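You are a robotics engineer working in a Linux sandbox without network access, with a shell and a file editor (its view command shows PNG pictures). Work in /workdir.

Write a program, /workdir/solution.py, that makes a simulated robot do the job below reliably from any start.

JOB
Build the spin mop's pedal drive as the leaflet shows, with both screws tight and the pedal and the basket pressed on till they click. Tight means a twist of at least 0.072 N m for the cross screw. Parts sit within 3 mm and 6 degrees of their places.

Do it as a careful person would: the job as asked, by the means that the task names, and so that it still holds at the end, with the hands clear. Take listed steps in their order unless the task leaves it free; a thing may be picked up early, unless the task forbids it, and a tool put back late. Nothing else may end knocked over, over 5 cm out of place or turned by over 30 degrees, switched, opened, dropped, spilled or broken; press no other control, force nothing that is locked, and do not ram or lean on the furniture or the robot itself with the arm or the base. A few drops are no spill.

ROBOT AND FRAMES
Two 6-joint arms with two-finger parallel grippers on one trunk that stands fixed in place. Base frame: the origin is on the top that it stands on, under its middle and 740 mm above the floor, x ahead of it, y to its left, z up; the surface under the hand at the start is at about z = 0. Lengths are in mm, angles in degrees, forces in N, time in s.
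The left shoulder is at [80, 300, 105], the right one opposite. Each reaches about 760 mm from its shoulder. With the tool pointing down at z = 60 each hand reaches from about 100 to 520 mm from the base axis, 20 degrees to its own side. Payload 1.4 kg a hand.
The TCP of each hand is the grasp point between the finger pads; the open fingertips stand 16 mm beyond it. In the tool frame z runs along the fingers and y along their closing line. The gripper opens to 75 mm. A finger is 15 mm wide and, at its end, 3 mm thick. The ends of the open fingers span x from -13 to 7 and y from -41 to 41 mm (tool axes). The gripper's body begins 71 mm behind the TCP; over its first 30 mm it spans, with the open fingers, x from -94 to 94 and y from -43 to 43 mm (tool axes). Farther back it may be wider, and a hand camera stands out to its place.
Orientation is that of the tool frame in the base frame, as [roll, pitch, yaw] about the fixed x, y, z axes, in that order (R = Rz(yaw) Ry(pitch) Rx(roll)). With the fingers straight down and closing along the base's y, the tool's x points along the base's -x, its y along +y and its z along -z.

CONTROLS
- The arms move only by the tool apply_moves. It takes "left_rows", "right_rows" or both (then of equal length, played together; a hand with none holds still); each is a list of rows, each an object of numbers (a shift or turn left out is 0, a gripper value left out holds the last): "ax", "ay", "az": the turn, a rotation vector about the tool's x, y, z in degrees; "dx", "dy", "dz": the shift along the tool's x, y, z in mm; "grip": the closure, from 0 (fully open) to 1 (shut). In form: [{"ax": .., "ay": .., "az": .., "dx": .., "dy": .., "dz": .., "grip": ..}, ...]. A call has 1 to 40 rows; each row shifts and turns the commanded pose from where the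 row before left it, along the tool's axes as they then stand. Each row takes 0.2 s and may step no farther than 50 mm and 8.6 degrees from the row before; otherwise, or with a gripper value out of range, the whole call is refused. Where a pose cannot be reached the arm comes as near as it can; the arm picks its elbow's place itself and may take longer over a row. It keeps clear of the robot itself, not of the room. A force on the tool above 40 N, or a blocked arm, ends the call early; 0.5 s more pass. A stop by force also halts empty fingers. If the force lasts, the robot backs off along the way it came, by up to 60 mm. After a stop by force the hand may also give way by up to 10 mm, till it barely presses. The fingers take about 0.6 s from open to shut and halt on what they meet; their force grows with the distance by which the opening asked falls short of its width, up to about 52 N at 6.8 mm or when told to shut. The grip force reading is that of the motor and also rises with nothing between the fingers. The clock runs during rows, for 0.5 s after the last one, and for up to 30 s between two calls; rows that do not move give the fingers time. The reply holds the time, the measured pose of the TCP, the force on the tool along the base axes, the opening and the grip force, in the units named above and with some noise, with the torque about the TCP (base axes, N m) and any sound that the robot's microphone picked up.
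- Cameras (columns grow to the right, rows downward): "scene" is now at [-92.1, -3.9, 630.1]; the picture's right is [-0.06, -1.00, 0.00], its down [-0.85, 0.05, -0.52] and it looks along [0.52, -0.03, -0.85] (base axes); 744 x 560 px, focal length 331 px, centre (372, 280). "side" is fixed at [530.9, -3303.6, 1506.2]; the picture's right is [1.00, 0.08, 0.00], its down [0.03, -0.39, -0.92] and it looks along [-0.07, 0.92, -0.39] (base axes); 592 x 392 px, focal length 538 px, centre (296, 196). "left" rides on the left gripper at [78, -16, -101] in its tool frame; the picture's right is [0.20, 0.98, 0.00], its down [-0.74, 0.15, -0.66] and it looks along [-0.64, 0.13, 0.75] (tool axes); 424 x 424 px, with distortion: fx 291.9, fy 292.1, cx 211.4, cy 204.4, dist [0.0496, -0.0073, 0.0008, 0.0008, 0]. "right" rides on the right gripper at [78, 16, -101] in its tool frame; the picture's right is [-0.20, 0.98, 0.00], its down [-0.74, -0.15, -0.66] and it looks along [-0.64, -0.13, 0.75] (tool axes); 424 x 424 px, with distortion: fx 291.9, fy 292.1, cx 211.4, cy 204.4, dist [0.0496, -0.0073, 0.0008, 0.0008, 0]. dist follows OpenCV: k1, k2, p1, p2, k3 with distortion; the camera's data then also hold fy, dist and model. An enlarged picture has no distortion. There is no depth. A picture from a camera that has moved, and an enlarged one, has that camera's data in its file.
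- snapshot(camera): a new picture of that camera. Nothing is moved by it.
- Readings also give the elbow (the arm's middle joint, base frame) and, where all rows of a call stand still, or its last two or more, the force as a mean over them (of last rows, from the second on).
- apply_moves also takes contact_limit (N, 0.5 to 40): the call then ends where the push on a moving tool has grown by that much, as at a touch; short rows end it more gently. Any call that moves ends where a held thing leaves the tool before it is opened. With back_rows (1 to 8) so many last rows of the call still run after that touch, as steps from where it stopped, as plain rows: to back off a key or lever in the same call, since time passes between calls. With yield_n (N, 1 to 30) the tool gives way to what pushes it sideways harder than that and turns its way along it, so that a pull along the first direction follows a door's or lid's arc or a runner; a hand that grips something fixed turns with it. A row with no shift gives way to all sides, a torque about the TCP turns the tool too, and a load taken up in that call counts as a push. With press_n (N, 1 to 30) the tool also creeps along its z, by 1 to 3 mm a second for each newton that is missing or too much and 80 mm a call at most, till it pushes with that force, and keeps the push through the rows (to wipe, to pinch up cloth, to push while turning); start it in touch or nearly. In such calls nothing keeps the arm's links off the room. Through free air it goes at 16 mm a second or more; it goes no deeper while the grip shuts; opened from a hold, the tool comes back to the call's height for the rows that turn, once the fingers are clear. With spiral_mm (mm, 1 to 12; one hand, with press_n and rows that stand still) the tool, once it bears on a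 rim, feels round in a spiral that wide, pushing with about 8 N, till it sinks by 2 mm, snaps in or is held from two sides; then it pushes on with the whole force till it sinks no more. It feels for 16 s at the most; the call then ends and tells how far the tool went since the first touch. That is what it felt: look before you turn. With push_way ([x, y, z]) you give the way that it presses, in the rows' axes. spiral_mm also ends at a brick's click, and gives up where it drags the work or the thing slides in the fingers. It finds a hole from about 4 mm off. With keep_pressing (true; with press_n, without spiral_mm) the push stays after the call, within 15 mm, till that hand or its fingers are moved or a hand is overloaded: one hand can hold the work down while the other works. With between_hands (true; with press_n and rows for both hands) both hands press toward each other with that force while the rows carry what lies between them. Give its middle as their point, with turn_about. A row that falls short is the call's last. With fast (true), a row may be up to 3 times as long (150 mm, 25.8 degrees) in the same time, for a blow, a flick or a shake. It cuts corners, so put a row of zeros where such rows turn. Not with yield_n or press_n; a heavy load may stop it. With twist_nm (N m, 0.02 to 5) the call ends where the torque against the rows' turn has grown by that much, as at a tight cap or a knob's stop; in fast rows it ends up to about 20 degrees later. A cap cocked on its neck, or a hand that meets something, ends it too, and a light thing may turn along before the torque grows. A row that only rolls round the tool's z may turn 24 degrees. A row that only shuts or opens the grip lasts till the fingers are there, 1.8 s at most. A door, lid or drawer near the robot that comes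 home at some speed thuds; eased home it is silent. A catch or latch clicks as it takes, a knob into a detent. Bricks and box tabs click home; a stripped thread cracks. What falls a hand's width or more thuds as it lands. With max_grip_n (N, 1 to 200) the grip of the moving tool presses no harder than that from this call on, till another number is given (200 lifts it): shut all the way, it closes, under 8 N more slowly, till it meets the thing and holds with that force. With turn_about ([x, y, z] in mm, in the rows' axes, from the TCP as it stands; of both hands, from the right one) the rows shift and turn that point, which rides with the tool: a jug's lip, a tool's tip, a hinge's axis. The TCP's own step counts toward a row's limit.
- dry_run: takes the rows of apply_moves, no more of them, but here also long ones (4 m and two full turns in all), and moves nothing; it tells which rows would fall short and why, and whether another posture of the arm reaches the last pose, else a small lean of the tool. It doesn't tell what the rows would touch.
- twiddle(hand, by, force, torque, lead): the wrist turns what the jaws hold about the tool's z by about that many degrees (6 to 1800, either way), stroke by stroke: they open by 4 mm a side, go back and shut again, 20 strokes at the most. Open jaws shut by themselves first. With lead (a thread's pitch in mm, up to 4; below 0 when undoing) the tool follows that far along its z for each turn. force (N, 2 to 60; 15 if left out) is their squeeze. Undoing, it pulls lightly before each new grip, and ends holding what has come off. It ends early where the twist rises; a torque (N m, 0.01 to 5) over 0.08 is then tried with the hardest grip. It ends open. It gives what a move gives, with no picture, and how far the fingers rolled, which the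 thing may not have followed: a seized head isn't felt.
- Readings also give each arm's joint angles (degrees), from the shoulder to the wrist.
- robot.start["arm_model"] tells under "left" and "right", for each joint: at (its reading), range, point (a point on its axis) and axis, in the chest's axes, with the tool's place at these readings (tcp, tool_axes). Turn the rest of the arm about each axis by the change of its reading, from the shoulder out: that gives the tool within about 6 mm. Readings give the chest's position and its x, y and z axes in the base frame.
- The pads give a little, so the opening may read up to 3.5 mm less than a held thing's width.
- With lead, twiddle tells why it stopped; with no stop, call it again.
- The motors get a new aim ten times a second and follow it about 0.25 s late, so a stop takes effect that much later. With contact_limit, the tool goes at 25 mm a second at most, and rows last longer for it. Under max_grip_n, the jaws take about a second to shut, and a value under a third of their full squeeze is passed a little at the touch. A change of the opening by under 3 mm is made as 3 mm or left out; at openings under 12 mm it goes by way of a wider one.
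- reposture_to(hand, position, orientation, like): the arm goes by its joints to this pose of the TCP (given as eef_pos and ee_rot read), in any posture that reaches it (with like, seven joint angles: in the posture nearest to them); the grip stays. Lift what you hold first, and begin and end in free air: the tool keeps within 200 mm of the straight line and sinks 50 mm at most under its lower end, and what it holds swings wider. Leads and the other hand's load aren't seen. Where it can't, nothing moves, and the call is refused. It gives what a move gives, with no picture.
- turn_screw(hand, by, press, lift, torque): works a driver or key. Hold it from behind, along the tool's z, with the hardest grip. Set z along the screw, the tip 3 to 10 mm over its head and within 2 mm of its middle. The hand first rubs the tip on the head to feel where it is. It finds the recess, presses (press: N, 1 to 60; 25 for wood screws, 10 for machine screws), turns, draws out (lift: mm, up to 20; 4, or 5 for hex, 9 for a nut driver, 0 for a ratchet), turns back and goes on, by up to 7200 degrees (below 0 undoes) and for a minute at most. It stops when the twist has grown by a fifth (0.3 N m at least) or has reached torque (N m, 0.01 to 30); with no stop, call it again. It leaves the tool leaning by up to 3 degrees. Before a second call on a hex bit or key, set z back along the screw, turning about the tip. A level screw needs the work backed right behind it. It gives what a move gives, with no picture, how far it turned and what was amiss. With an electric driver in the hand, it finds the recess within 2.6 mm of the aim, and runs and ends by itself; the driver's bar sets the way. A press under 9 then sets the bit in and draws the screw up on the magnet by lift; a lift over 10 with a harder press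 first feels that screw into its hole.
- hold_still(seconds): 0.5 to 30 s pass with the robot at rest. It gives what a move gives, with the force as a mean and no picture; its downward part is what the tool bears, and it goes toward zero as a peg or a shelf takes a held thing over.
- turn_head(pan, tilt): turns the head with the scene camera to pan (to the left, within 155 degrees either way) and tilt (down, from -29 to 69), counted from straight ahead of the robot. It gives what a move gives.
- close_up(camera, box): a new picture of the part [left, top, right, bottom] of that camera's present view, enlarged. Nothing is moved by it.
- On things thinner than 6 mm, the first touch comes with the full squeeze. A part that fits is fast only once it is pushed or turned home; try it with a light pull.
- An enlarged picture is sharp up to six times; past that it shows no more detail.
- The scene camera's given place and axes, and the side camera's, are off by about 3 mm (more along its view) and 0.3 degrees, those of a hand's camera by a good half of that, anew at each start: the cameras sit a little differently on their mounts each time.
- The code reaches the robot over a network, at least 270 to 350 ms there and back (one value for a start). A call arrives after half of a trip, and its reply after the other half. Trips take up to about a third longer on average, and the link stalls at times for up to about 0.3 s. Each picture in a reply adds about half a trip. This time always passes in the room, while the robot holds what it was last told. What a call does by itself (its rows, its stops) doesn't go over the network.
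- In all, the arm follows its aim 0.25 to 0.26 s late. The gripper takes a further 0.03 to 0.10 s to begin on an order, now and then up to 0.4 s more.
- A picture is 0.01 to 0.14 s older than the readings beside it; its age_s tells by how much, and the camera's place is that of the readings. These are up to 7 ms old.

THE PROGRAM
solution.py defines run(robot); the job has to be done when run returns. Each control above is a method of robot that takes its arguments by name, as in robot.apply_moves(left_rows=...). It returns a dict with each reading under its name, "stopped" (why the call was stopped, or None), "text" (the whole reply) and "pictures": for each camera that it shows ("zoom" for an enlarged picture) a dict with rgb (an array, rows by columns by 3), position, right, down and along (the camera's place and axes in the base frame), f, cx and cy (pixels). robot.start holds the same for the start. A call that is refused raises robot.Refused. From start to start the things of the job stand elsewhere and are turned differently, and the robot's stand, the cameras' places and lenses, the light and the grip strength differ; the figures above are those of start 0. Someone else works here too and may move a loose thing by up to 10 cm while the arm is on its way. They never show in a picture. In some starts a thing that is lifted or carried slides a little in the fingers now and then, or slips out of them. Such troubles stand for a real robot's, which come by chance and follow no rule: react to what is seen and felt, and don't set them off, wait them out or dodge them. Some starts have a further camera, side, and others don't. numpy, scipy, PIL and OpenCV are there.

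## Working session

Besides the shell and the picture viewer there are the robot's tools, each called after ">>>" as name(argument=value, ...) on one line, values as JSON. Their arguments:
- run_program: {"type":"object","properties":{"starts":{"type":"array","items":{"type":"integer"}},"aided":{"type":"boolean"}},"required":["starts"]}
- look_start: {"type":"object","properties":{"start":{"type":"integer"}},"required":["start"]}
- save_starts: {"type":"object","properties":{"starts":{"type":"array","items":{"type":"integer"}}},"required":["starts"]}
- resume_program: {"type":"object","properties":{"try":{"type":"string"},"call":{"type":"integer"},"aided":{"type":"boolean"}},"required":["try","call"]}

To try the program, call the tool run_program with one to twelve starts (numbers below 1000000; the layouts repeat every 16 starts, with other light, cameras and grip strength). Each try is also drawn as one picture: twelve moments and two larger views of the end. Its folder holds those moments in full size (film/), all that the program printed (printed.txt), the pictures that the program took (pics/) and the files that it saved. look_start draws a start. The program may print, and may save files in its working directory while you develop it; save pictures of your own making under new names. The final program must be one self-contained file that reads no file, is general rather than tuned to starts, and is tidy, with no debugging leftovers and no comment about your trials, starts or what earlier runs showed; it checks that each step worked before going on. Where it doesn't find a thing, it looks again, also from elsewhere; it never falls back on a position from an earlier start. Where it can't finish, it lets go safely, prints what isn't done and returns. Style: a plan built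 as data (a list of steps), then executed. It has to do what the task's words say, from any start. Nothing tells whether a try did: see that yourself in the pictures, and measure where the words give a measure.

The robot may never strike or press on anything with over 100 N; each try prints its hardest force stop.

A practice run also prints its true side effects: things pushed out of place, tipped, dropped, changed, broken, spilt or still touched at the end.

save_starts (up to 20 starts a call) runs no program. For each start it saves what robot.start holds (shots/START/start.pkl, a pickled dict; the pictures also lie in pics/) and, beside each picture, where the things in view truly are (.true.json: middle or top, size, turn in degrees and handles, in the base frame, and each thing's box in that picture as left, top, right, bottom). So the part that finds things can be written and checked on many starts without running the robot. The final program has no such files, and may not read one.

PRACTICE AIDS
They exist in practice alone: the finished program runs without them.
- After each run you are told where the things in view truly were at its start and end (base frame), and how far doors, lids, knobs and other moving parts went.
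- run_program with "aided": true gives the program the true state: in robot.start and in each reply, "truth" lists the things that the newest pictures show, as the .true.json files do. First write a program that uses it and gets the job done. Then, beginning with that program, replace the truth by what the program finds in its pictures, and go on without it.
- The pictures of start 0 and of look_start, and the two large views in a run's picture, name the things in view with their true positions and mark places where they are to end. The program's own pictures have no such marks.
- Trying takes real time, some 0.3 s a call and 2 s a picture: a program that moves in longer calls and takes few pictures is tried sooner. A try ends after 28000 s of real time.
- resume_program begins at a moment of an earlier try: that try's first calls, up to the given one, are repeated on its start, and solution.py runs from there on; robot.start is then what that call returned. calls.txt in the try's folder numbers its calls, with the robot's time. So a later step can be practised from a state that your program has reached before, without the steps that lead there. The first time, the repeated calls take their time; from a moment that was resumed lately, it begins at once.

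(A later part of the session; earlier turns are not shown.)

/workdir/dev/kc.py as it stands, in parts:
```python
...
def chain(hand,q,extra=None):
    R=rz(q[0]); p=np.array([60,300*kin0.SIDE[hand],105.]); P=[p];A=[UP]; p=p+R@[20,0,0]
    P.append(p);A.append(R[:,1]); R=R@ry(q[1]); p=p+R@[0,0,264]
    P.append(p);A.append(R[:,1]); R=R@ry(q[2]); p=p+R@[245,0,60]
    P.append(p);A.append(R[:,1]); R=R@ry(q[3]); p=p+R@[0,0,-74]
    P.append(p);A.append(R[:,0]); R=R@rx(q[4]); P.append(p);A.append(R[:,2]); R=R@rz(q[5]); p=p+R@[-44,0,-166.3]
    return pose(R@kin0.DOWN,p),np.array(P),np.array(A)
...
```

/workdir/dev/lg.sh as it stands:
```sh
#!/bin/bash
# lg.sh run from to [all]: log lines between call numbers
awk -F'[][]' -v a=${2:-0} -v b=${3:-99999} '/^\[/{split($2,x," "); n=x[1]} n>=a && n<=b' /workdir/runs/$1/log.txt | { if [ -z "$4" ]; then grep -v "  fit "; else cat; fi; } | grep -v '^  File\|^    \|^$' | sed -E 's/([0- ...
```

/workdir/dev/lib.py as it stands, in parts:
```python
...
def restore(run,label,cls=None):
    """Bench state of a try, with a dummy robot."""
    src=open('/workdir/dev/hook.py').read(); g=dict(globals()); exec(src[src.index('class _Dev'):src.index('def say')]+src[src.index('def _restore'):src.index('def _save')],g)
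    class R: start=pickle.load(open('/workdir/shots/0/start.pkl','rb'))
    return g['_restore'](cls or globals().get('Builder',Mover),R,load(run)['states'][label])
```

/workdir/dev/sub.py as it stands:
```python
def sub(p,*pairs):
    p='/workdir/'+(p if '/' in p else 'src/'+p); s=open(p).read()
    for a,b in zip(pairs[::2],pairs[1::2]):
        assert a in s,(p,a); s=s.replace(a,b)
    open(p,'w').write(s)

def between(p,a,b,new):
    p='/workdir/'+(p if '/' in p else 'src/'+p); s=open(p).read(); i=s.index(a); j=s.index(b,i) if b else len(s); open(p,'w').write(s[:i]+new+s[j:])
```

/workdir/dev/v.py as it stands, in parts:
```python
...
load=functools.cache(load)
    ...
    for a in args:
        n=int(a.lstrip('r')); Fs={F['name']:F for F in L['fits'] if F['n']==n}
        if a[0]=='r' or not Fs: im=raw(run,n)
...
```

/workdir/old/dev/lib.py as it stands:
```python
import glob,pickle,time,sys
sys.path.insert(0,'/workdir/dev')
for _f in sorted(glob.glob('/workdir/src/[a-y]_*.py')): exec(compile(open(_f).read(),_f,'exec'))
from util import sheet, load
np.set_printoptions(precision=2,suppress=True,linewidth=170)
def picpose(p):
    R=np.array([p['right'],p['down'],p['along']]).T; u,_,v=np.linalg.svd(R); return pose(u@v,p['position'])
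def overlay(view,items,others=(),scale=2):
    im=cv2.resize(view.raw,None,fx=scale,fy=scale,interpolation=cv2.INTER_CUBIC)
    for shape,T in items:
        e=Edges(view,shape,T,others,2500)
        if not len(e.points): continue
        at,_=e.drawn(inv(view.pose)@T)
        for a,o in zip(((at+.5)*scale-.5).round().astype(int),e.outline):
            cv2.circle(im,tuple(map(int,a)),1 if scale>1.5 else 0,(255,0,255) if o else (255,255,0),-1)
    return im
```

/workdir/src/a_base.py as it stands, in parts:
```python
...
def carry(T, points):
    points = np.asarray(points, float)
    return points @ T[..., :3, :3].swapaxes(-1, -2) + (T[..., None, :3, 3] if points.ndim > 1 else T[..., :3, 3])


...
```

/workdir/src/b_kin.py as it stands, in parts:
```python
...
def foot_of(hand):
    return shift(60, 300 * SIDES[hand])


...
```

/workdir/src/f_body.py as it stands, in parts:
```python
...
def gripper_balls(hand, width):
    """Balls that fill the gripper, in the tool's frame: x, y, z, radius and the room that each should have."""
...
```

View /workdir/pics/a.png

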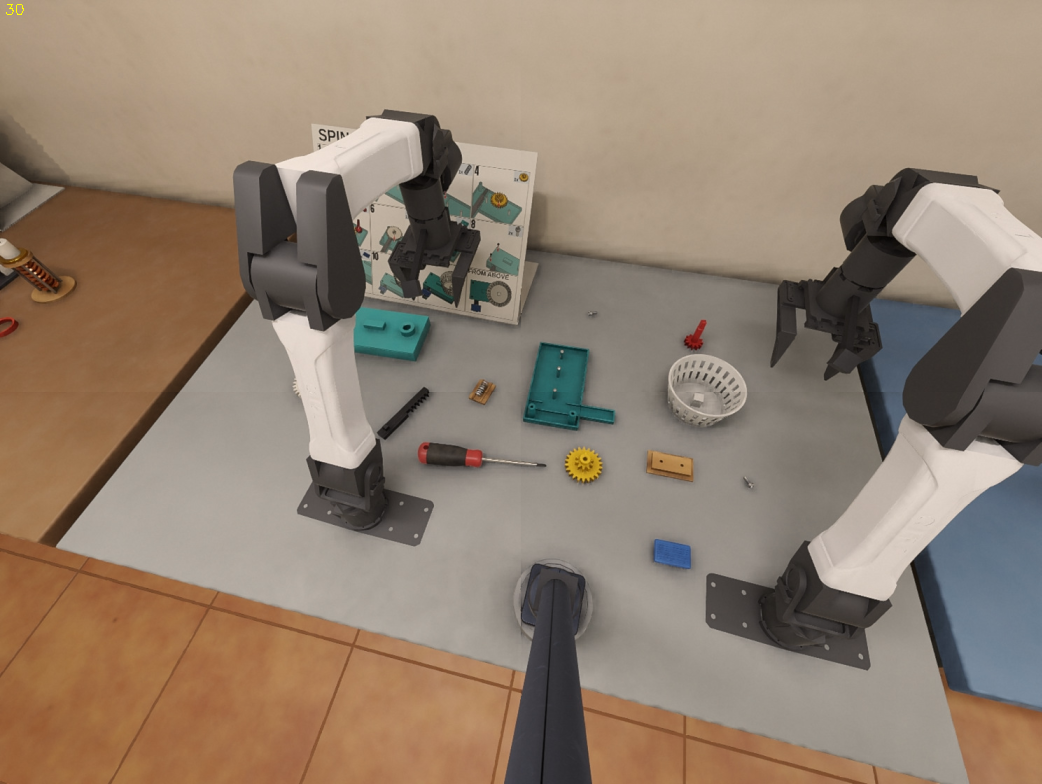

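```bash
cd /workdir/dev && python - <<'E'
from sub import sub
sub('dev/v.py',"n=int(a.lstrip('r'));","n=min(L['pics'],key=lambda m:abs(m-int(a.lstrip('r'))-.1));")
E
cat plan.py | head -20; ./lg.sh 027_start22 0 126 all | grep -v "fit scene" | cut -c1-100 | head -30; python - <<'E'
from lib import *
b=restore('027_start16','8 screw 2'); L=load('027_start16'); q=[k['q'] for n,_,k,r in L['calls'] if n==396][0]; print(degrees(q))
F=chain(foot_of('right'),q); B=gripper_balls('right',19); P=carry(F[-1],B[:,:3]); print(np.c_[P,B[:,3]][-21:][[0,3,12,15,16,17,18]].round()); print(F[-1][:3,3])
E
```

```text
from lib import *
COL={'housing':(0,150,150),'cover':(100,220,220),'leaflet':(200,200,200),'block':(150,80,30),'rest':(240,160,40),'screwdriver':(230,0,0),'basket':(150,150,150),'screw 1':(255,0,255),'screw 2':(255,0,255)}
def plan_image(b,extra=(),k=.33):
    im=np.full((int(700*k),int(1200*k),3),255,np.uint8); px=lambda P:(np.c_[600-P[:,1],680-P[:,0]]*k).round().astype(np.int32)
    for t in b.known():
        for s in t.kind.blocks[:1 if t.name=='leaflet' else None]:
            H=cv2.convexHull(px(carry(t.pose,s.corners))); cv2.fillConvexPoly(im,H,COL.get(t.name,(0,0,0)) if s.corners[:,2].max()!=35.1 else (255,255,0))
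    for y in (300,-300):
        c=tuple(map(int,px(np.array([[60,y]]))[0])); cv2.circle(im,c,int(430*k),(0,0,255),1); cv2.circle(im,c,int(50*k),(90,90,90),-1)
    for T in extra:
        for s in b.things['housing'].kind.blocks[:2]: cv2.polylines(im,[cv2.convexHull(px(carry(T,s.corners)))],True,(0,160,0),1)
    return cv2.rectangle(im,(0,0),im.shape[1::-1],(0,0,0),1)
if __name__=='__main__':
    from t11 import bench_for
    sheet([plan_image(bench_for(n)) for n in range(16)],'a.png',4,1,list(range(16)))
[64 85s] fit right block 0.96/0.72 sh1.00 d [-1.3 7.9 -1.8] r [ 2.1 0.7 -3.4]
[65 85s] fit right screw 1 0.57/0.62 sh1.00 d [ 4.9 -3.5 -10.9] r [ 3.2 -3.2 -0.5]
[65 85s] fit right screw 1 0.60/0.65 sh1.00 d [ 0.9 -0.5 -1.7] r [-0.4 -1. 0. ]
[65 85s] fit right screw 2 0.73/0.83 sh0.32 d [-4. -1.9 -0.1] r [ -0.1 -0.1 -133. ]
[66 85s] fit right screw 2 0.25/0.27 sh0.49 d [ 1.9 -3.3 -0.6] r [ 0.9 0.4 131.2]
[69 93s] fit left yellow gear 0.17/0.34 sh0.98 d [ 3.3 -2.8 0.5] r [ 0. -0. -2.5]
[69 93s] fit left yellow gear 0.07/0.17 sh1.00 d [-1.7 -1.1 -0.3] r [-0. -0. 0.6]
[69 93s] fit left screw 2 0.82/0.82 sh1.00 d [4.7 3.5 0.7] r [ 0.2 0.2 -89.6]
[70 93s] fit left screw 2 0.54/0.61 sh1.00 d [ 2.2 -0.5 0.3] r [ 2.9 0. -5.9]
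[70 93s] fit left screw 2 0.81/0.74 sh1.00 d [4.6 0.1 0.6] r [ 0. 0. -9.6]
[71 93s] fit left screw 2 0.65/0.55 sh1.00 d [-0.6 -2.2 -1.5] r [-0.1 -0. 12.1]
[75 100s] fit right basket 0.98/0.86 sh0.57 d [ 0.9 -0.6 2.9] r [-0.8 -1.2 0.5]
[76 100s] fit right spindle 1.00/0.89 sh1.00 d [-0.4 0.7 1.2] r [-0.1 -0.4 0.3]
[77 100s] fit right pedal 0.87/0.77 sh1.00 d [0.7 1.3 0.2] r [-0.3 -0.6 -0.4]
[77 100s] fit right screw 2 0.04/0.04 sh0.11 d [ 3.4 -7.5 -0.1] r [ 0. -0. 129.3]
[77 100s] fit right screw 2 0.77/0.61 sh0.77 d [-3.6 1.3 -0.4] r [ 0.7 -0.5 105.6]
[78 100s] fit right screw 2 0.10/0.11 sh0.60 d [-6.4 3.6 -0.6] r [ 0.1 0.1 89.5]
[78 100s] fit right screw 2 0.74/0.57 sh0.64 d [-6.9 9.7 0.4] r [ 0.4 -0.2 94.3]
[79 100s] fit right screw 2 0.24/0.24 sh0.12 d [-8. 8.8 -0.8] r [ 0.3 0.2 74.5]
[79 100s] fit right screw 2 0.68/0.57 sh0.78 d [-4.6 1.2 0.1] r [ 0.9 -0.2 168.2]
[80 100s] fit right screw 2 0.13/0.10 sh0.64 d [-7.6 1.1 -0.7] r [ -0.1 -0.1 -96.7]
[80 100s] fit right screw 2 0.75/0.74 sh0.43 d [-7.3 -4. 0.1] r [ 0.1 -0. 124.2]
[81 100s] fit right screw 2 0.17/0.17 sh0.12 d [-4.4 -1.7 -1.1] r [ 0. 0. 58.4]
[81 100s] fit right screw 2 0.15/0.12 sh1.00 d [-4.3 1.7 -0. ] r [ 0. 0. -58.4]
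[85 110s] fit left cover 1.00/0.97 sh0.48 d [-2.4 1.3 1.9] r [0.7 0. 0. ]
[85 110s] fit left yellow gear 0.15/0.33 sh1.00 d [ 10.1 -10.3 0.3] r [ 0. 0. 81.7]
[85 110s] fit left yellow gear 0.14/0.28 sh1.00 d [38.5 1.1 -0.2] r [ 0. -0. 52.8]
[85 110s] fit left yellow gear 0.12/0.20 sh1.00 d [10.3 9.8 0.2] r [ 0. 0. 145.3]
[85 110s] fit left yellow gear 0.12/0.17 sh1.00 d [-17.6 -21.2 0.3] r [ 0. 0. 25.2]
[85 110s] fit left screw 2 0.00/0.00 sh0.00 d [0. 0. 0.] r [0. 0. 0.]
[ 86.48 -21.71  57.45 -25.85 -25.3   75.29]
[[  84. -129.   93.   17.]
 [  63. -198.   97.   17.]
 [ 149. -147.  127.   17.]
 [ 129. -216.  132.   17.]
 [  86. -164.  146.   38.]
 [  69. -157.  182.   42.]
 [ 197. -212.  181.   20.]]
[ 176.1 -197.1   54.7]
```

```bash
cd /workdir && wc -l src/*.py && cat src/a_base.py src/d_parts.py src/h_arm.py
```

```text
   113 src/a_base.py
    58 src/b_kin.py
   124 src/c_shape.py
   201 src/d_parts.py
   282 src/e_see.py
    94 src/f_body.py
   103 src/g_model.py
   182 src/h_arm.py
   281 src/i_bench.py
   141 src/j_move.py
   105 src/k_hand.py
   155 src/l_hand.py
   255 src/m_job.py
  2094 total
"""Builds the spin mop's pedal drive with two arms, a head camera and two hand cameras.

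Things are found by fitting their edges in the pictures. The same fits calibrate the arms as the work goes on.
Lengths are in mm and angles in radians, unless a name or a comment says otherwise.
"""
from contextlib import suppress
from dataclasses import dataclass, field, replace
from functools import cached_property
from itertools import count, product

import cv2
import numpy as np
from numpy import cos, degrees, pi, radians, sin
from numpy.linalg import norm
from scipy.ndimage import gaussian_filter1d
from scipy.spatial.transform import Rotation


class Trouble(Exception):
    """Something did not work out; the text says what."""


# ---------------------------------------------------------------- poses

X, Y, UP = np.eye(3)


def turn(axis, angle):
    """Rotation matrices about x, y or z (0, 1, 2), for one angle or an array of them."""
    R = np.zeros(np.shape(angle) + (3, 3))
    i, j = (axis + 1) % 3, (axis + 2) % 3
    R[..., axis, axis] = 1
    R[..., i, i] = R[..., j, j] = cos(angle)
    R[..., j, i], R[..., i, j] = sin(angle), -sin(angle)
    return R


def pose(rot=np.eye(3), at=(0, 0, 0)):
    T = np.zeros(np.broadcast_shapes(np.shape(rot)[:-2], np.shape(at)[:-1]) + (4, 4))
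    T[..., :3, :3], T[..., :3, 3], T[..., 3, 3] = rot, at, 1
    return T


def shift(x=0.0, y=0.0, z=0.0):
    return pose(at=np.stack(np.broadcast_arrays(x, y, z), -1))


def spin(angle, axis=2):
    return pose(turn(axis, angle))


def flat(x, y, yaw):
    return shift(x, y) @ spin(yaw)


def raised(T, height):
    return shift(z=height) @ T


def inv(T):
    back = T[..., :3, :3].swapaxes(-1, -2)
    return pose(back, -(back @ T[..., :3, 3:])[..., 0])


def carry(T, points):
    points = np.asarray(points, float)
    return points @ T[..., :3, :3].swapaxes(-1, -2) + (T[..., None, :3, 3] if points.ndim > 1 else T[..., :3, 3])


def unit(v):
    return v / (norm(v, axis=-1, keepdims=True) + 1e-12)


def wrap(angle, period=2 * pi):
    return (angle + period / 2) % period - period / 2


def yaw_of(T):
    return np.arctan2(T[..., 1, 0] - T[..., 0, 1], T[..., 0, 0] + T[..., 1, 1])


def lean_of(T):
    return np.arccos(np.clip(T[..., 2, 2], -1, 1))


def levelled(T):
    return flat(T[0, 3], T[1, 3], yaw_of(T))


def from_twist(x):
    """The pose for a shift x[:3] and a rotation vector x[3:]."""
    return pose(cv2.Rodrigues(np.array(x[3:6], float))[0], x[:3])


def to_twist(T):
    return np.concatenate([T[..., :3, 3], Rotation.from_matrix(T[..., :3, :3]).as_rotvec()], -1)


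def blend(A, B, share):
    return A @ from_twist(to_twist(inv(A) @ B) * share)


def adjoint(T):
    """Turns a twist in the frame T into the same twist in the frame that T is given in."""
    R = T[:3, :3]
    return np.block([[R, np.cross(T[:3, 3], R.T).T], [np.zeros((3, 3)), R]])


def doubt(shifts, turns):
    """Standard deviations of a twist, from mm and degrees."""
    return np.r_[np.broadcast_to(shifts, 3), radians(np.broadcast_to(turns, 3))]


# ---------------------------------------------------------------- the things of the job
# Each has its origin in the middle of its underside, the spring in its very middle. The housing's tongue points along -y.

FLOOR, WALL_TOP, INNER_WALL, CHANNEL_X, AXLE_Y = 4.0, 12.0, 44.6, -49.85, 2.05
PINS = {"white gear": -31.13, "yellow gear": 16.86, "spindle": 59.9}
POSTS = [(-74.25, 34.1), (-74.25, -34.1)]
COVER_TOP, PEG, SQUARE_PHASE = 25.1, (-0.25, -42.0), radians(15)
SCREW_SHANK, SCREW_LENGTH, SPRING_ON_REST = 14.0, 18.0, 11.6
CARD = shift(y=-94) @ spin(radians(-27), 0)


def housing_shape():
    solids = [box(-86, 86, -47, 47, 0, FLOOR), box(-61.85, -37.9, -105.2, -47, 0, FLOOR)]
    solids += [box(*outline, FLOOR, WALL_TOP) for outline in (
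        (-86, 86, 44.6, 47), (83.55, 86, -47, 44.6), (-86, -83.55, -47, 44.6), (-83.55, -59.35, -47, -44.6),
        (-40.35, 83.55, -47, -44.6))]
    solids += [box(*outline, FLOOR, 9) for outline in (
        (-61.85, -59.35, -105.2, 44.6), (-40.35, -37.9, -105.2, -20.4), (-59.35, -40.35, -105.2, -102.7),
        (-45.65, -43.05, 20.4, 44.6))]
    solids += [cone(x, y, 6, 6, FLOOR, 35.1) for x, y in POSTS]
    for x, top in zip(PINS.values(), (31.5, 31.5, 26.5)):
        solids += [cone(x, AXLE_Y, 2.72, 2.72, FLOOR, top - 1.5), cone(x, AXLE_Y, 2.72, 1.5, top - 1.5, top)]
    return Shape(solids, "teal", 1.5, [edge for x, y in POSTS for edge in hole(x, y, 35.1, 2.5)])


def cover_shape():
    boss = PINS["spindle"], AXLE_Y
    solids = [box(-86, 86, -47, 47, 0, COVER_TOP), box(-25.65, 13.35, -5.5, 9.5, COVER_TOP, 35.2),
              cone(*boss, 14, 14, COVER_TOP, 37, 40)]
    return Shape(solids, "teal", 1.5, hole(*boss, 37, 7.1, 32) + [edge for x, y in POSTS for edge in hole(x, y, COVER_TOP, 2.87)])


def bar_shape():
    outline, peg = tooth(2.41, 8.1, (1.9, 1.95, 0.55)), shift(*PEG)
    solids = [box(-8.5, 2.41, -57, 57, 0, 9.55), box(2.41, 8.23, -57, -0.57, 0, 9.55),
              box(-3.95, 3.95, -3.95, 3.95, 9.55, 16.5, frame=peg), Solid(square(3.95), square(3.2), 16.5, 18.3, frame=peg)]
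    return Shape(solids + [Solid(outline, outline, 0, 8.9, frame=shift(y=10.25 + 7.85 * k)) for k in range(6)], "black", 1.2)


def spring_shape(phase=0.0):
    t = np.linspace(-3.5, 3.5, 113)
    along = np.interp(t, [-3.5, -2.85, 2.85, 3.5], [-13.8, -13.13, 13.13, 13.8])
    return Shape([], None, 0.7, wire(np.c_[5.1 * sin(2 * pi * t + phase), along, 5.1 * cos(2 * pi * t + phase)], 0.75))


def rest_shape():
    return Shape([box(-16, 16, -22, 22, 0, 5.5), box(6.45, 9.75, -20.2, 20.2, 5.5, 8.7), box(-9.75, -6.45, -20.2, 20.2, 5.5, 8.7)],
                 "wood", 1.0)


def yellow_shape():
    return Shape(gear(22, 0, 10) + gear(10, 10, 21.1) + [cone(0, 0, 8.1, 8.1, 21.1, 29, 32)], "yellow", 1.0, hole(0, 0, 29, 4.25))


def white_shape():
    return Shape(gear(28, 11.9, 20) + [cone(0, 0, 8.1, 8.1, 20, 29.1, 32)], "white", 1.0, hole(0, 0, 29.1, 4.25))


def spindle_shape():
    top = spin(SQUARE_PHASE)
    return Shape(gear(12, 0, 9.9) + [
        cone(0, 0, 6.39, 6.39, 9.9, 46, 32), cone(0, 0, 6.39, 4.6, 46, 47, 32), box(-4.19, 4.19, -4.19, 4.19, 47, 62.5, frame=top),
        Solid(square(4.19), square(2.8), 62.5, 63.9, frame=top)], "red", 1.0)


def pedal_shape():
    inner, outer = bevelled(23.6, 14.5, 0.9), bevelled(25, 15.9, 1.5)
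    ribs = [box(-21, 21, y - 1.27, y + 1.27, 13.8, 16) for y in 6.04 * (np.arange(4) - 1.5)]
    return Shape([Solid(inner, outer, 9.2, 10.6), Solid(outer, outer, 10.6, 12.4), Solid(outer, inner, 12.4, 13.8)] + ribs, "blue", 1.0)


def basket_shape():
    slope = np.tan(pi / 40)
    low, high = (np.array([[r - 2.4, (2.4 - r) * slope], [r, -r * slope], [r, r * slope], [r - 2.4, (r - 2.4) * slope]]) for r in (46.4, 61.9))
    wall = [Solid(low, high, 0, 62, edged=False, frame=spin(k * pi / 20)) for k in range(40)]
    rim = cone(0, 0, 46.4, 61.9, 0, 62, 60).edges + hole(0, 0, 62, 59.5, 60)
    return Shape(wall + [cone(0, 0, 46.4, 46.4, 0, 3, 40, edged=False), box(-7.7, 7.7, -7.7, 7.7, 3, 22.4)], "white", 2.0, rim)


def screw_shape():
    return Shape([cone(0, 0, 1.45, 2.45, 0, 0.8, 16), cone(0, 0, 2.45, 2.45, 0.8, SCREW_SHANK, 16),
                  cone(0, 0, 4.62, 4.62, SCREW_SHANK, 17, 20), cone(0, 0, 4.62, 3.73, 17, SCREW_LENGTH, 20)], None, 0.5,
                 hole(0, 0, SCREW_LENGTH, 2.96))


def block_shape():
    return Shape([box(-36, 36, -20, 20, 0, 3), box(-28, 28, -13, 13, 3, 11)], "wood", 1.2, hole(-15, 0, 11, 2.6) + hole(15, 0, 11, 2.6))


def handle_shape():
    profile = [(-102, 7.2), (-99, 13.6), (-93, 16.6), (-44, 16.6), (-26, 13), (-16, 12.4), (-5, 13.5), (0, 7.2)]
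    lying = shift(z=15.4) @ spin(pi / 2, 1)
    return Shape([cone(0, 0, r0, r1, z0, z1, 16, rims=SMOOTH, frame=lying) for (z0, r0), (z1, r1) in zip(profile, profile[1:])],
                 "handle", 1.5)


def leaflet_shape():
    return Shape([box(-210, 210, 0, 1, 0, 297, frame=CARD)], None, 4.0)


def slab(x0, x1, y0, y1, top, bottom=0):
    return box(x0, x1, y0, y1, bottom, top, edged=False)


def post(r, top, x=0, y=0, bottom=0):
    return cone(x, y, 1.04 * r, 1.04 * r, bottom, top, 8, edged=False)


TIP, PAD_X = 16.0, 1.0
ANY_WAY, EITHER_WAY, ACROSS = tuple(range(0, 360, 15)), (0, 180), (90, 270)


@dataclass(eq=False)
class Grasp:
    """Where a thing is pinched, how low the fingertips may go (both in its own frame), its width there, the
    turns (degrees) of the closing line from its y, the tilts about that line, the leans about its y, and the force."""
    centre: tuple
    floor: float
    width: float
    yaws: tuple
    tilts: tuple = (0, 8, -8, 16, -16, 24, -24, 32, -32, -40, -47)
    leans: tuple = (0,)
    force: float = 30

    @cached_property
    def poses(self):
        """The tool's poses in the thing's frame."""
        lean, yaw, tilt = radians(list(product(self.leans, self.yaws, self.tilts))).T
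        R = turn(1, lean) @ turn(2, yaw) @ turn(1, tilt) @ DOWN
        drop = 5 * np.abs(R[:, 2, 0]) + (self.width / 2 + 3) * np.abs(R[:, 2, 1])
        depth = (self.centre[2] - self.floor - drop) / -R[:, 2, 2]
        return pose(R, self.centre) @ shift(-PAD_X, 0, depth - TIP)


class HeadGrasp(Grasp):
    """A lying screw's head, pinched from behind and above by the very ends of the fingers."""

    @cached_property
    def poses(self):
        lean, yaw = radians(list(product(self.leans, self.yaws))).T
        upright = lean < radians(-65)
        x, depth = np.where(upright, 1.5, np.where(yaw > 0, 2.5, 0.5)), np.where(upright, 3.2, 2.9)
        return pose(turn(1, lean) @ turn(2, yaw) @ DOWN, self.centre) @ shift(-x, 0, depth - TIP)


@dataclass
class Kind:
    """A thing's shape, the turn after which it looks the same, the rough solids that the hands keep clear of,
    its grasps (all but the first only serve to move it about the table), how it lies on the table, into how many
    turns that look nearly alike its period falls, and the merit that a fit must have for it to count as found."""
    shape: Shape
    period: float
    blocks: list
    grasps: list = ()
    lie: np.ndarray = field(default_factory=lambda: np.eye(4))
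    twins: int = 1
    least: float = 0.72

    @cached_property
    def hull(self):
        """Points all over the rough solids."""
        return np.concatenate([np.r_[s.corners, (s.corners + np.roll(s.corners, 1, 0)) / 2] for s in self.blocks])

    @cached_property
    def footprint(self):
        """Points all over the ground that it takes as it lies."""
        corners = carry(self.lie, self.hull)
        grid = np.mgrid[-120:121:12.0, -120:121:12.0, 0:1].reshape(3, -1).T
        under = carry(inv(self.lie), grid)
        below = np.any([solid.hides(under, np.tile(self.lie[2, :3], (len(under), 1))) for solid in self.blocks], axis=0)
        return np.r_[under[below], self.hull[cv2.convexHull(corners[:, :2].astype(np.float32), returnPoints=False)[:, 0]]]


def kinds():
    housing, cover, rest, block = housing_shape(), cover_shape(), rest_shape(), block_shape()
    return {
        "housing": Kind(housing, 2 * pi, housing.solids[:11] + [post(6, 35.1, *at) for at in POSTS]
                        + [post(2.7, 31.5, x, AXLE_Y) for x in PINS.values()],
                        [Grasp((PINS["yellow gear"], AXLE_Y, 21), 14, 5.4, ANY_WAY, force=52)]),
        "cover": Kind(cover, 2 * pi, cover.solids[:2] + [post(14, 37, PINS["spindle"], AXLE_Y)],
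                      [Grasp((-4, 2, 30.5), 26.3, 15, EITHER_WAY, force=40), Grasp((PINS["spindle"], AXLE_Y, 32), 26.3, 28, ANY_WAY, force=52)]),
        "basket": Kind(basket_shape(), pi / 2, [cone(0, 0, 50, 65, 0, 62, 8, edged=False)],
                       [Grasp((0, 0, 18), 12, 15.4, EITHER_WAY + ACROSS, (-8, -14, -20, -26), force=52)]),
        "white gear": Kind(white_shape(), pi / 14, [post(37.4, 20), post(8.1, 29)], [Grasp((0, 0, 25), 21.2, 16.2, ANY_WAY)]),
        "yellow gear": Kind(yellow_shape(), pi, [post(29.9, 10), post(14.9, 21.1), post(8.1, 29)],
                            [Grasp((0, 0, 25.5), 22.1, 16.2, ANY_WAY)], twins=11),
        "spindle": Kind(spindle_shape(), pi / 2, [post(17.3, 10), post(6.4, 64)], [Grasp((0, 0, 39), 31, 12.8, ANY_WAY)], twins=3),
        "bar": Kind(bar_shape(), 2 * pi, [slab(-8.5, 8.2, -57, 57, 9.6), post(5, 18.3, *PEG)], [Grasp((-0.13, -15, 7), 4.3, 16.7, ACROSS)]),
        "pedal": Kind(pedal_shape(), pi, [slab(-25, 25, -16, 16, 16)],
                      [Grasp((0, 0, 11.5), 4, 31.8, EITHER_WAY, force=52), Grasp((0, 0, 11.5), 4, 50, ACROSS)]),
        "rest": Kind(rest, pi, rest.solids),
        "block": Kind(block, pi, block.solids),
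        "screwdriver": Kind(handle_shape(), 2 * pi, [slab(-102, 0, -17, 17, 32), slab(0, 104, -7, 9, 20)], least=0.58),
        "spring": Kind(spring_shape(), pi, [slab(-6, 6, -14.5, 14.5, 6, -6)],
                       [Grasp((0, 0, 0), -2.6, 11.7, ACROSS, force=15), Grasp((0, 0, 1.5), -2.0, 29, EITHER_WAY, force=8)], shift(z=5.85)),
        "screw": Kind(screw_shape(), 2 * pi, [post(4.6, SCREW_LENGTH)],
                      [HeadGrasp((0, 0, 15.5), 0, 9.2, EITHER_WAY, leans=(-38, -42, -46, -54, -63, -72, -80, -88), force=45)],
                      shift(z=3.6) @ spin(radians(80), 1) @ shift(z=-9)),
        "leaflet": Kind(leaflet_shape(), 2 * pi, [Solid(rect(-215, 215, -99, 97), rect(-215, 215, 38, 97), 0, 270, edged=False),
                                                  slab(-2000, 2000, 105, 500, 2000)]),
    }
# ---------------------------------------------------------------- moving an arm

class Arm:
    """One arm. 'q' is what its joints read, 'goal' what they should and 'aim' what they were last told; poses are
    true ones, by the calibration. The joints stick: each stops short by a lag, which is learnt for both directions and added to the next order."""
    STIFFNESS = 1000 * np.array([80, 80, 80, 10, 10, 10.0])

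    def __init__(self, robot, hand, model):
        self.robot, self.hand, self.model = robot, hand, model
        self.lag = radians([[-0.22, -0.43, -0.3, -0.19, -0.37, -0.28], [0.22, 0.65, 0.35, 0.21, 0.33, 0.3]])
        self.q, self.aim, self.goal, self.slack, self.creep = None, None, None, np.zeros(6), self.lag.copy()
        self.load, self.grasp, self.squeeze = None, None, None
        self.read(robot.start)

    def read(self, reply):
        q = solve_joints(foot_of(self.hand), read_pose(reply, self.hand))
        if self.q is not None:
            self.slack = np.clip(self.slack - (q - self.q) / radians(0.13), -1, 1)
        self.q, self.width, self.reply = q, reply[self.hand + "_width"], reply

    @property
    def frames(self):
        return self.model.frames(self.hand, self.q, self.slack)

    @property
    def pose(self):
        return self.frames[-1]

    @property
    def force(self):
        return np.array(self.reply[self.hand + "_contact_force"])

    def joints_for(self, T):
        """What the joints read when the tool has gone from here to the poses T."""
        true = solve_joints(self.model.foot(self.hand), T)
        travel = true - self.q - self.model.offsets(self.hand, self.slack)
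        return true - self.model.offsets(self.hand, np.clip(self.slack - travel / radians(0.03), -1, 1))

    def levers(self, point, frames=None):
        """How a point that rides with the tool moves with each joint."""
        return np.array([np.cross(F[:3, axis], point - F[:3, 3]) for F, axis in zip(frames or self.frames, AXES)]).T

    def anchor(self):
        """Tells the arm to be where it is, so that the aim is known."""
        self.aim, place = self.q, {key: self.reply[f"{self.hand}_{name}"] for key, name in (("position", "eef_pos"), ("orientation", "ee_rot"))}
        self.read(self.robot.reposture_to(hand=self.hand, **place))

    def send(self, aims, width=None, **options):
        """Plays rows through these aims of the joints. Tells whether all of them ran."""
        if self.aim is None:
            self.anchor()
        poses = chain(foot_of(self.hand), np.r_[[self.aim], aims])[-1]
        steps = to_twist(inv(poses[:-1]) @ poses[1:]) * [1, 1, 1, 180 / pi, 180 / pi, 180 / pi]
        long = np.flatnonzero((norm(steps[:, :3], axis=1) > 49.5) | (norm(steps[:, 3:], axis=1) > 8.5))
        if len(long):
            return self.send(np.insert(aims, long, (np.r_[[self.aim], aims][long] + aims[long]) / 2, axis=0), width, **options)
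        rows = [dict(zip(("dx", "dy", "dz", "ax", "ay", "az"), step)) for step in steps.tolist()]
        if width is not None:
            rows = [dict(row, grip=float(np.clip(1 - width / 75, 0, 1))) for row in rows]
        for first in range(0, len(rows), 40):
            self.read(self.robot.apply_moves(**{self.hand + "_rows": rows[first:first + 40]}, **options))
            if self.reply["stopped"] or any("out of reach" in key for key in self.reply):
                self.aim = None
                return False
        self.aim = aims[-1]
        return True

    def led(self, path):
        """The aims that make the joints follow a path; a joint that is to stay keeps its aim."""
        travel = np.diff(np.r_[[self.q], path], axis=0)
        ahead = np.cumsum(travel[::-1], axis=0)[::-1]
        way = np.tanh(np.where(np.abs(travel) > radians(0.1), travel, ahead[0]) / radians(0.06))
        aims = path - self.lag.mean(0) + way * (self.lag[1] - self.lag[0]) / 2
        return aims if self.aim is None else np.where(travel.any(0), aims, self.aim)

    def relax(self):
        """Stops pushing, by aiming each joint at where it is."""
        self.send(self.q[None] - self.lag.mean(0))

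    def follow(self, path, width=None, free=True):
        """Moves along a path of joint readings. In free air the lags are learnt from where it ends."""
        if leeway(path).min() < 0:
            raise Trouble(f"the {self.hand} hand cannot reach that far")
        self.goal, last = path[-1], path[-1] - np.r_[[self.q], path][max(len(path) - 3, 0)]
        if not self.send(self.led(path), width):
            raise Trouble(f"the {self.hand} arm was stopped: {self.reply['stopped'] or 'out of reach'}")
        for j in np.flatnonzero((np.abs(last) > radians(0.1)) & free):
            side = int(last[j] < 0)
            self.lag[side, j] += 0.3 * np.clip(self.q[j] - self.aim[j] - self.lag[side, j], -0.008, 0.008)

    def between(self, A, B, step):
        """Poses on the straight way from A to B, at most 'step' mm apart and closer at the end."""
        twist = to_twist(inv(A) @ B)
        n = int(max(norm(twist[:3]), 250 * norm(twist[3:])) / step) + 1
        return np.array([A @ from_twist(twist * k / n) for k in [*range(1, n), n - 0.4, n - 0.1, n]])

    def line(self, T, step=15, width=None, free=True):
        self.follow(self.joints_for(self.between(self.pose, T, step)), width, free)

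    def lifted(self, T, height):
        """The posture from which the shoulder alone lets the tool down by this much, to the pose T."""
        q = self.joints_for(T)
        return q - np.eye(6)[1] * height / norm(T[:2, 3] - self.model.frames(self.hand, q)[1][:2, 3])

    def hover(self, T, height, step=8):
        """Goes to where the shoulder alone lets the tool down to the pose T, by about this height."""
        self.line(self.model.frames(self.hand, self.lifted(T, height), self.slack)[-1], step)
        if self.pose[2, 3] < T[2, 3] + height - 3:
            self.rise(T[2, 3] + height - self.pose[2, 3])

    def trimmed(self, T, point, radius):
        """The posture, reached by shoulder and wrist alone, that has a point of the tool where the pose T has it and is
        turned alike about the vertical; and how far each joint's share of the way moves things within this radius."""
        q = self.q.copy()
        for _ in range(3):
            frames = self.model.frames(self.hand, q, self.slack)
            here = carry(frames[-1], point)
            levers = np.r_[self.levers(here, frames), [[radius * F[2, axis] for F, axis in zip(frames, AXES)]]]
            miss = np.r_[carry(T, point) - here, radius * yaw_of(T @ inv(frames[-1]))]
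            joints = [1, 3, 4, 5] if abs(levers[3, 5]) > 20 else [1, 3, 4]
            q[joints] += np.linalg.solve(levers[:len(joints), joints], miss[:len(joints)])
        return q, np.abs(q - self.q) * norm(levers, axis=0)

    def settle(self, T, point, radius=0.0, within=0.5):
        """Moves the wrist till the shoulder alone would let a point of the tool down to where the pose T has it.
        Small steps would only make a joint stick and jump, so one that is off backs away and creeps up anew."""
        for tries in range(14):
            self.goal, misses = self.trimmed(T, point, radius)
            off = (misses > within + 0.03 * tries) & (np.arange(6) > 2)
            if not off.any():
                break
            side = (self.levers(carry(self.pose, point))[2] > 0).astype(int), np.arange(6)
            aim = np.where(off, self.goal - self.creep[side], self.q - self.lag.mean(0))
            self.send(aim + np.outer([1, 1, 0.7, 0.45, 0.25, 0.1, 0], radians(1.2) * off * (2 * side[0] - 1)))
            self.creep[side] += 0.3 * off * np.clip(self.q - aim - self.creep[side], -0.01, 0.01)
        say('settled after', tries)

    def sink(self, T, point, patience=1.5):
        """Lets a point of the tool down by the shoulder alone, to the height that the pose T has it at, or till the
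        shoulder has fallen behind by 'patience' degrees. Gives how far it has stayed above that height."""
        behind, shoulder = 0.0, self.q[1] - self.lag[0, 1] - radians(0.2)
        for _ in range(60):
            here = carry(self.pose, point)
            above, lever = here[2] - carry(T, point)[2], -self.levers(here)[2, 1]
            if above < 0.8 or behind > radians(patience):
                break
            step = np.clip(0.7 * above / lever, radians(0.25), radians(0.6 + 100 / lever))
            aim = self.goal + np.clip(0.5 * (self.goal - self.q), -0.003, 0.003) - self.lag.mean(0)
            aim[1] = shoulder = shoulder + step
            if not self.send(aim[None]):
                break
            moved = (here[2] - carry(self.pose, point)[2]) / lever
            behind = 0.0 if moved > 0.6 * step else behind + step - moved
        return carry(self.pose, point)[2] - carry(T, point)[2]

    def push(self, posture, point, force):
        """Aims so far beyond a posture that the tool, held up there, pushes at this point with the force and does not lean."""
        aim = posture - self.lag.mean(0) + force @ self.levers(point) / self.STIFFNESS
        self.send(np.linspace(self.aim, aim, 4)[1:])

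    def rise(self, height):
        """Lifts the tool by the shoulder alone."""
        goal = self.pose[2, 3] + height
        for _ in range(4):
            angle = (goal - self.pose[2, 3]) / norm(self.levers(self.pose[:3, 3])[:, 1])
            self.follow(self.q - np.outer([0.4, 0.8, 1], np.eye(6)[1] * angle))
            if self.pose[2, 3] > goal - 1.5:
                return

    @property
    def grips(self):
        """Whether the shut fingers stand as far apart as they should on the thing."""
        return -3.6 < self.width - self.grasp.width < 1.5

    def set_fingers(self, width, squeeze=None):
        options = {} if squeeze in (None, self.squeeze) else {"max_grip_n": squeeze}
        self.squeeze = squeeze or self.squeeze
        if self.aim is None:
            self.anchor()
        self.send(self.aim[None], width, **options)
```

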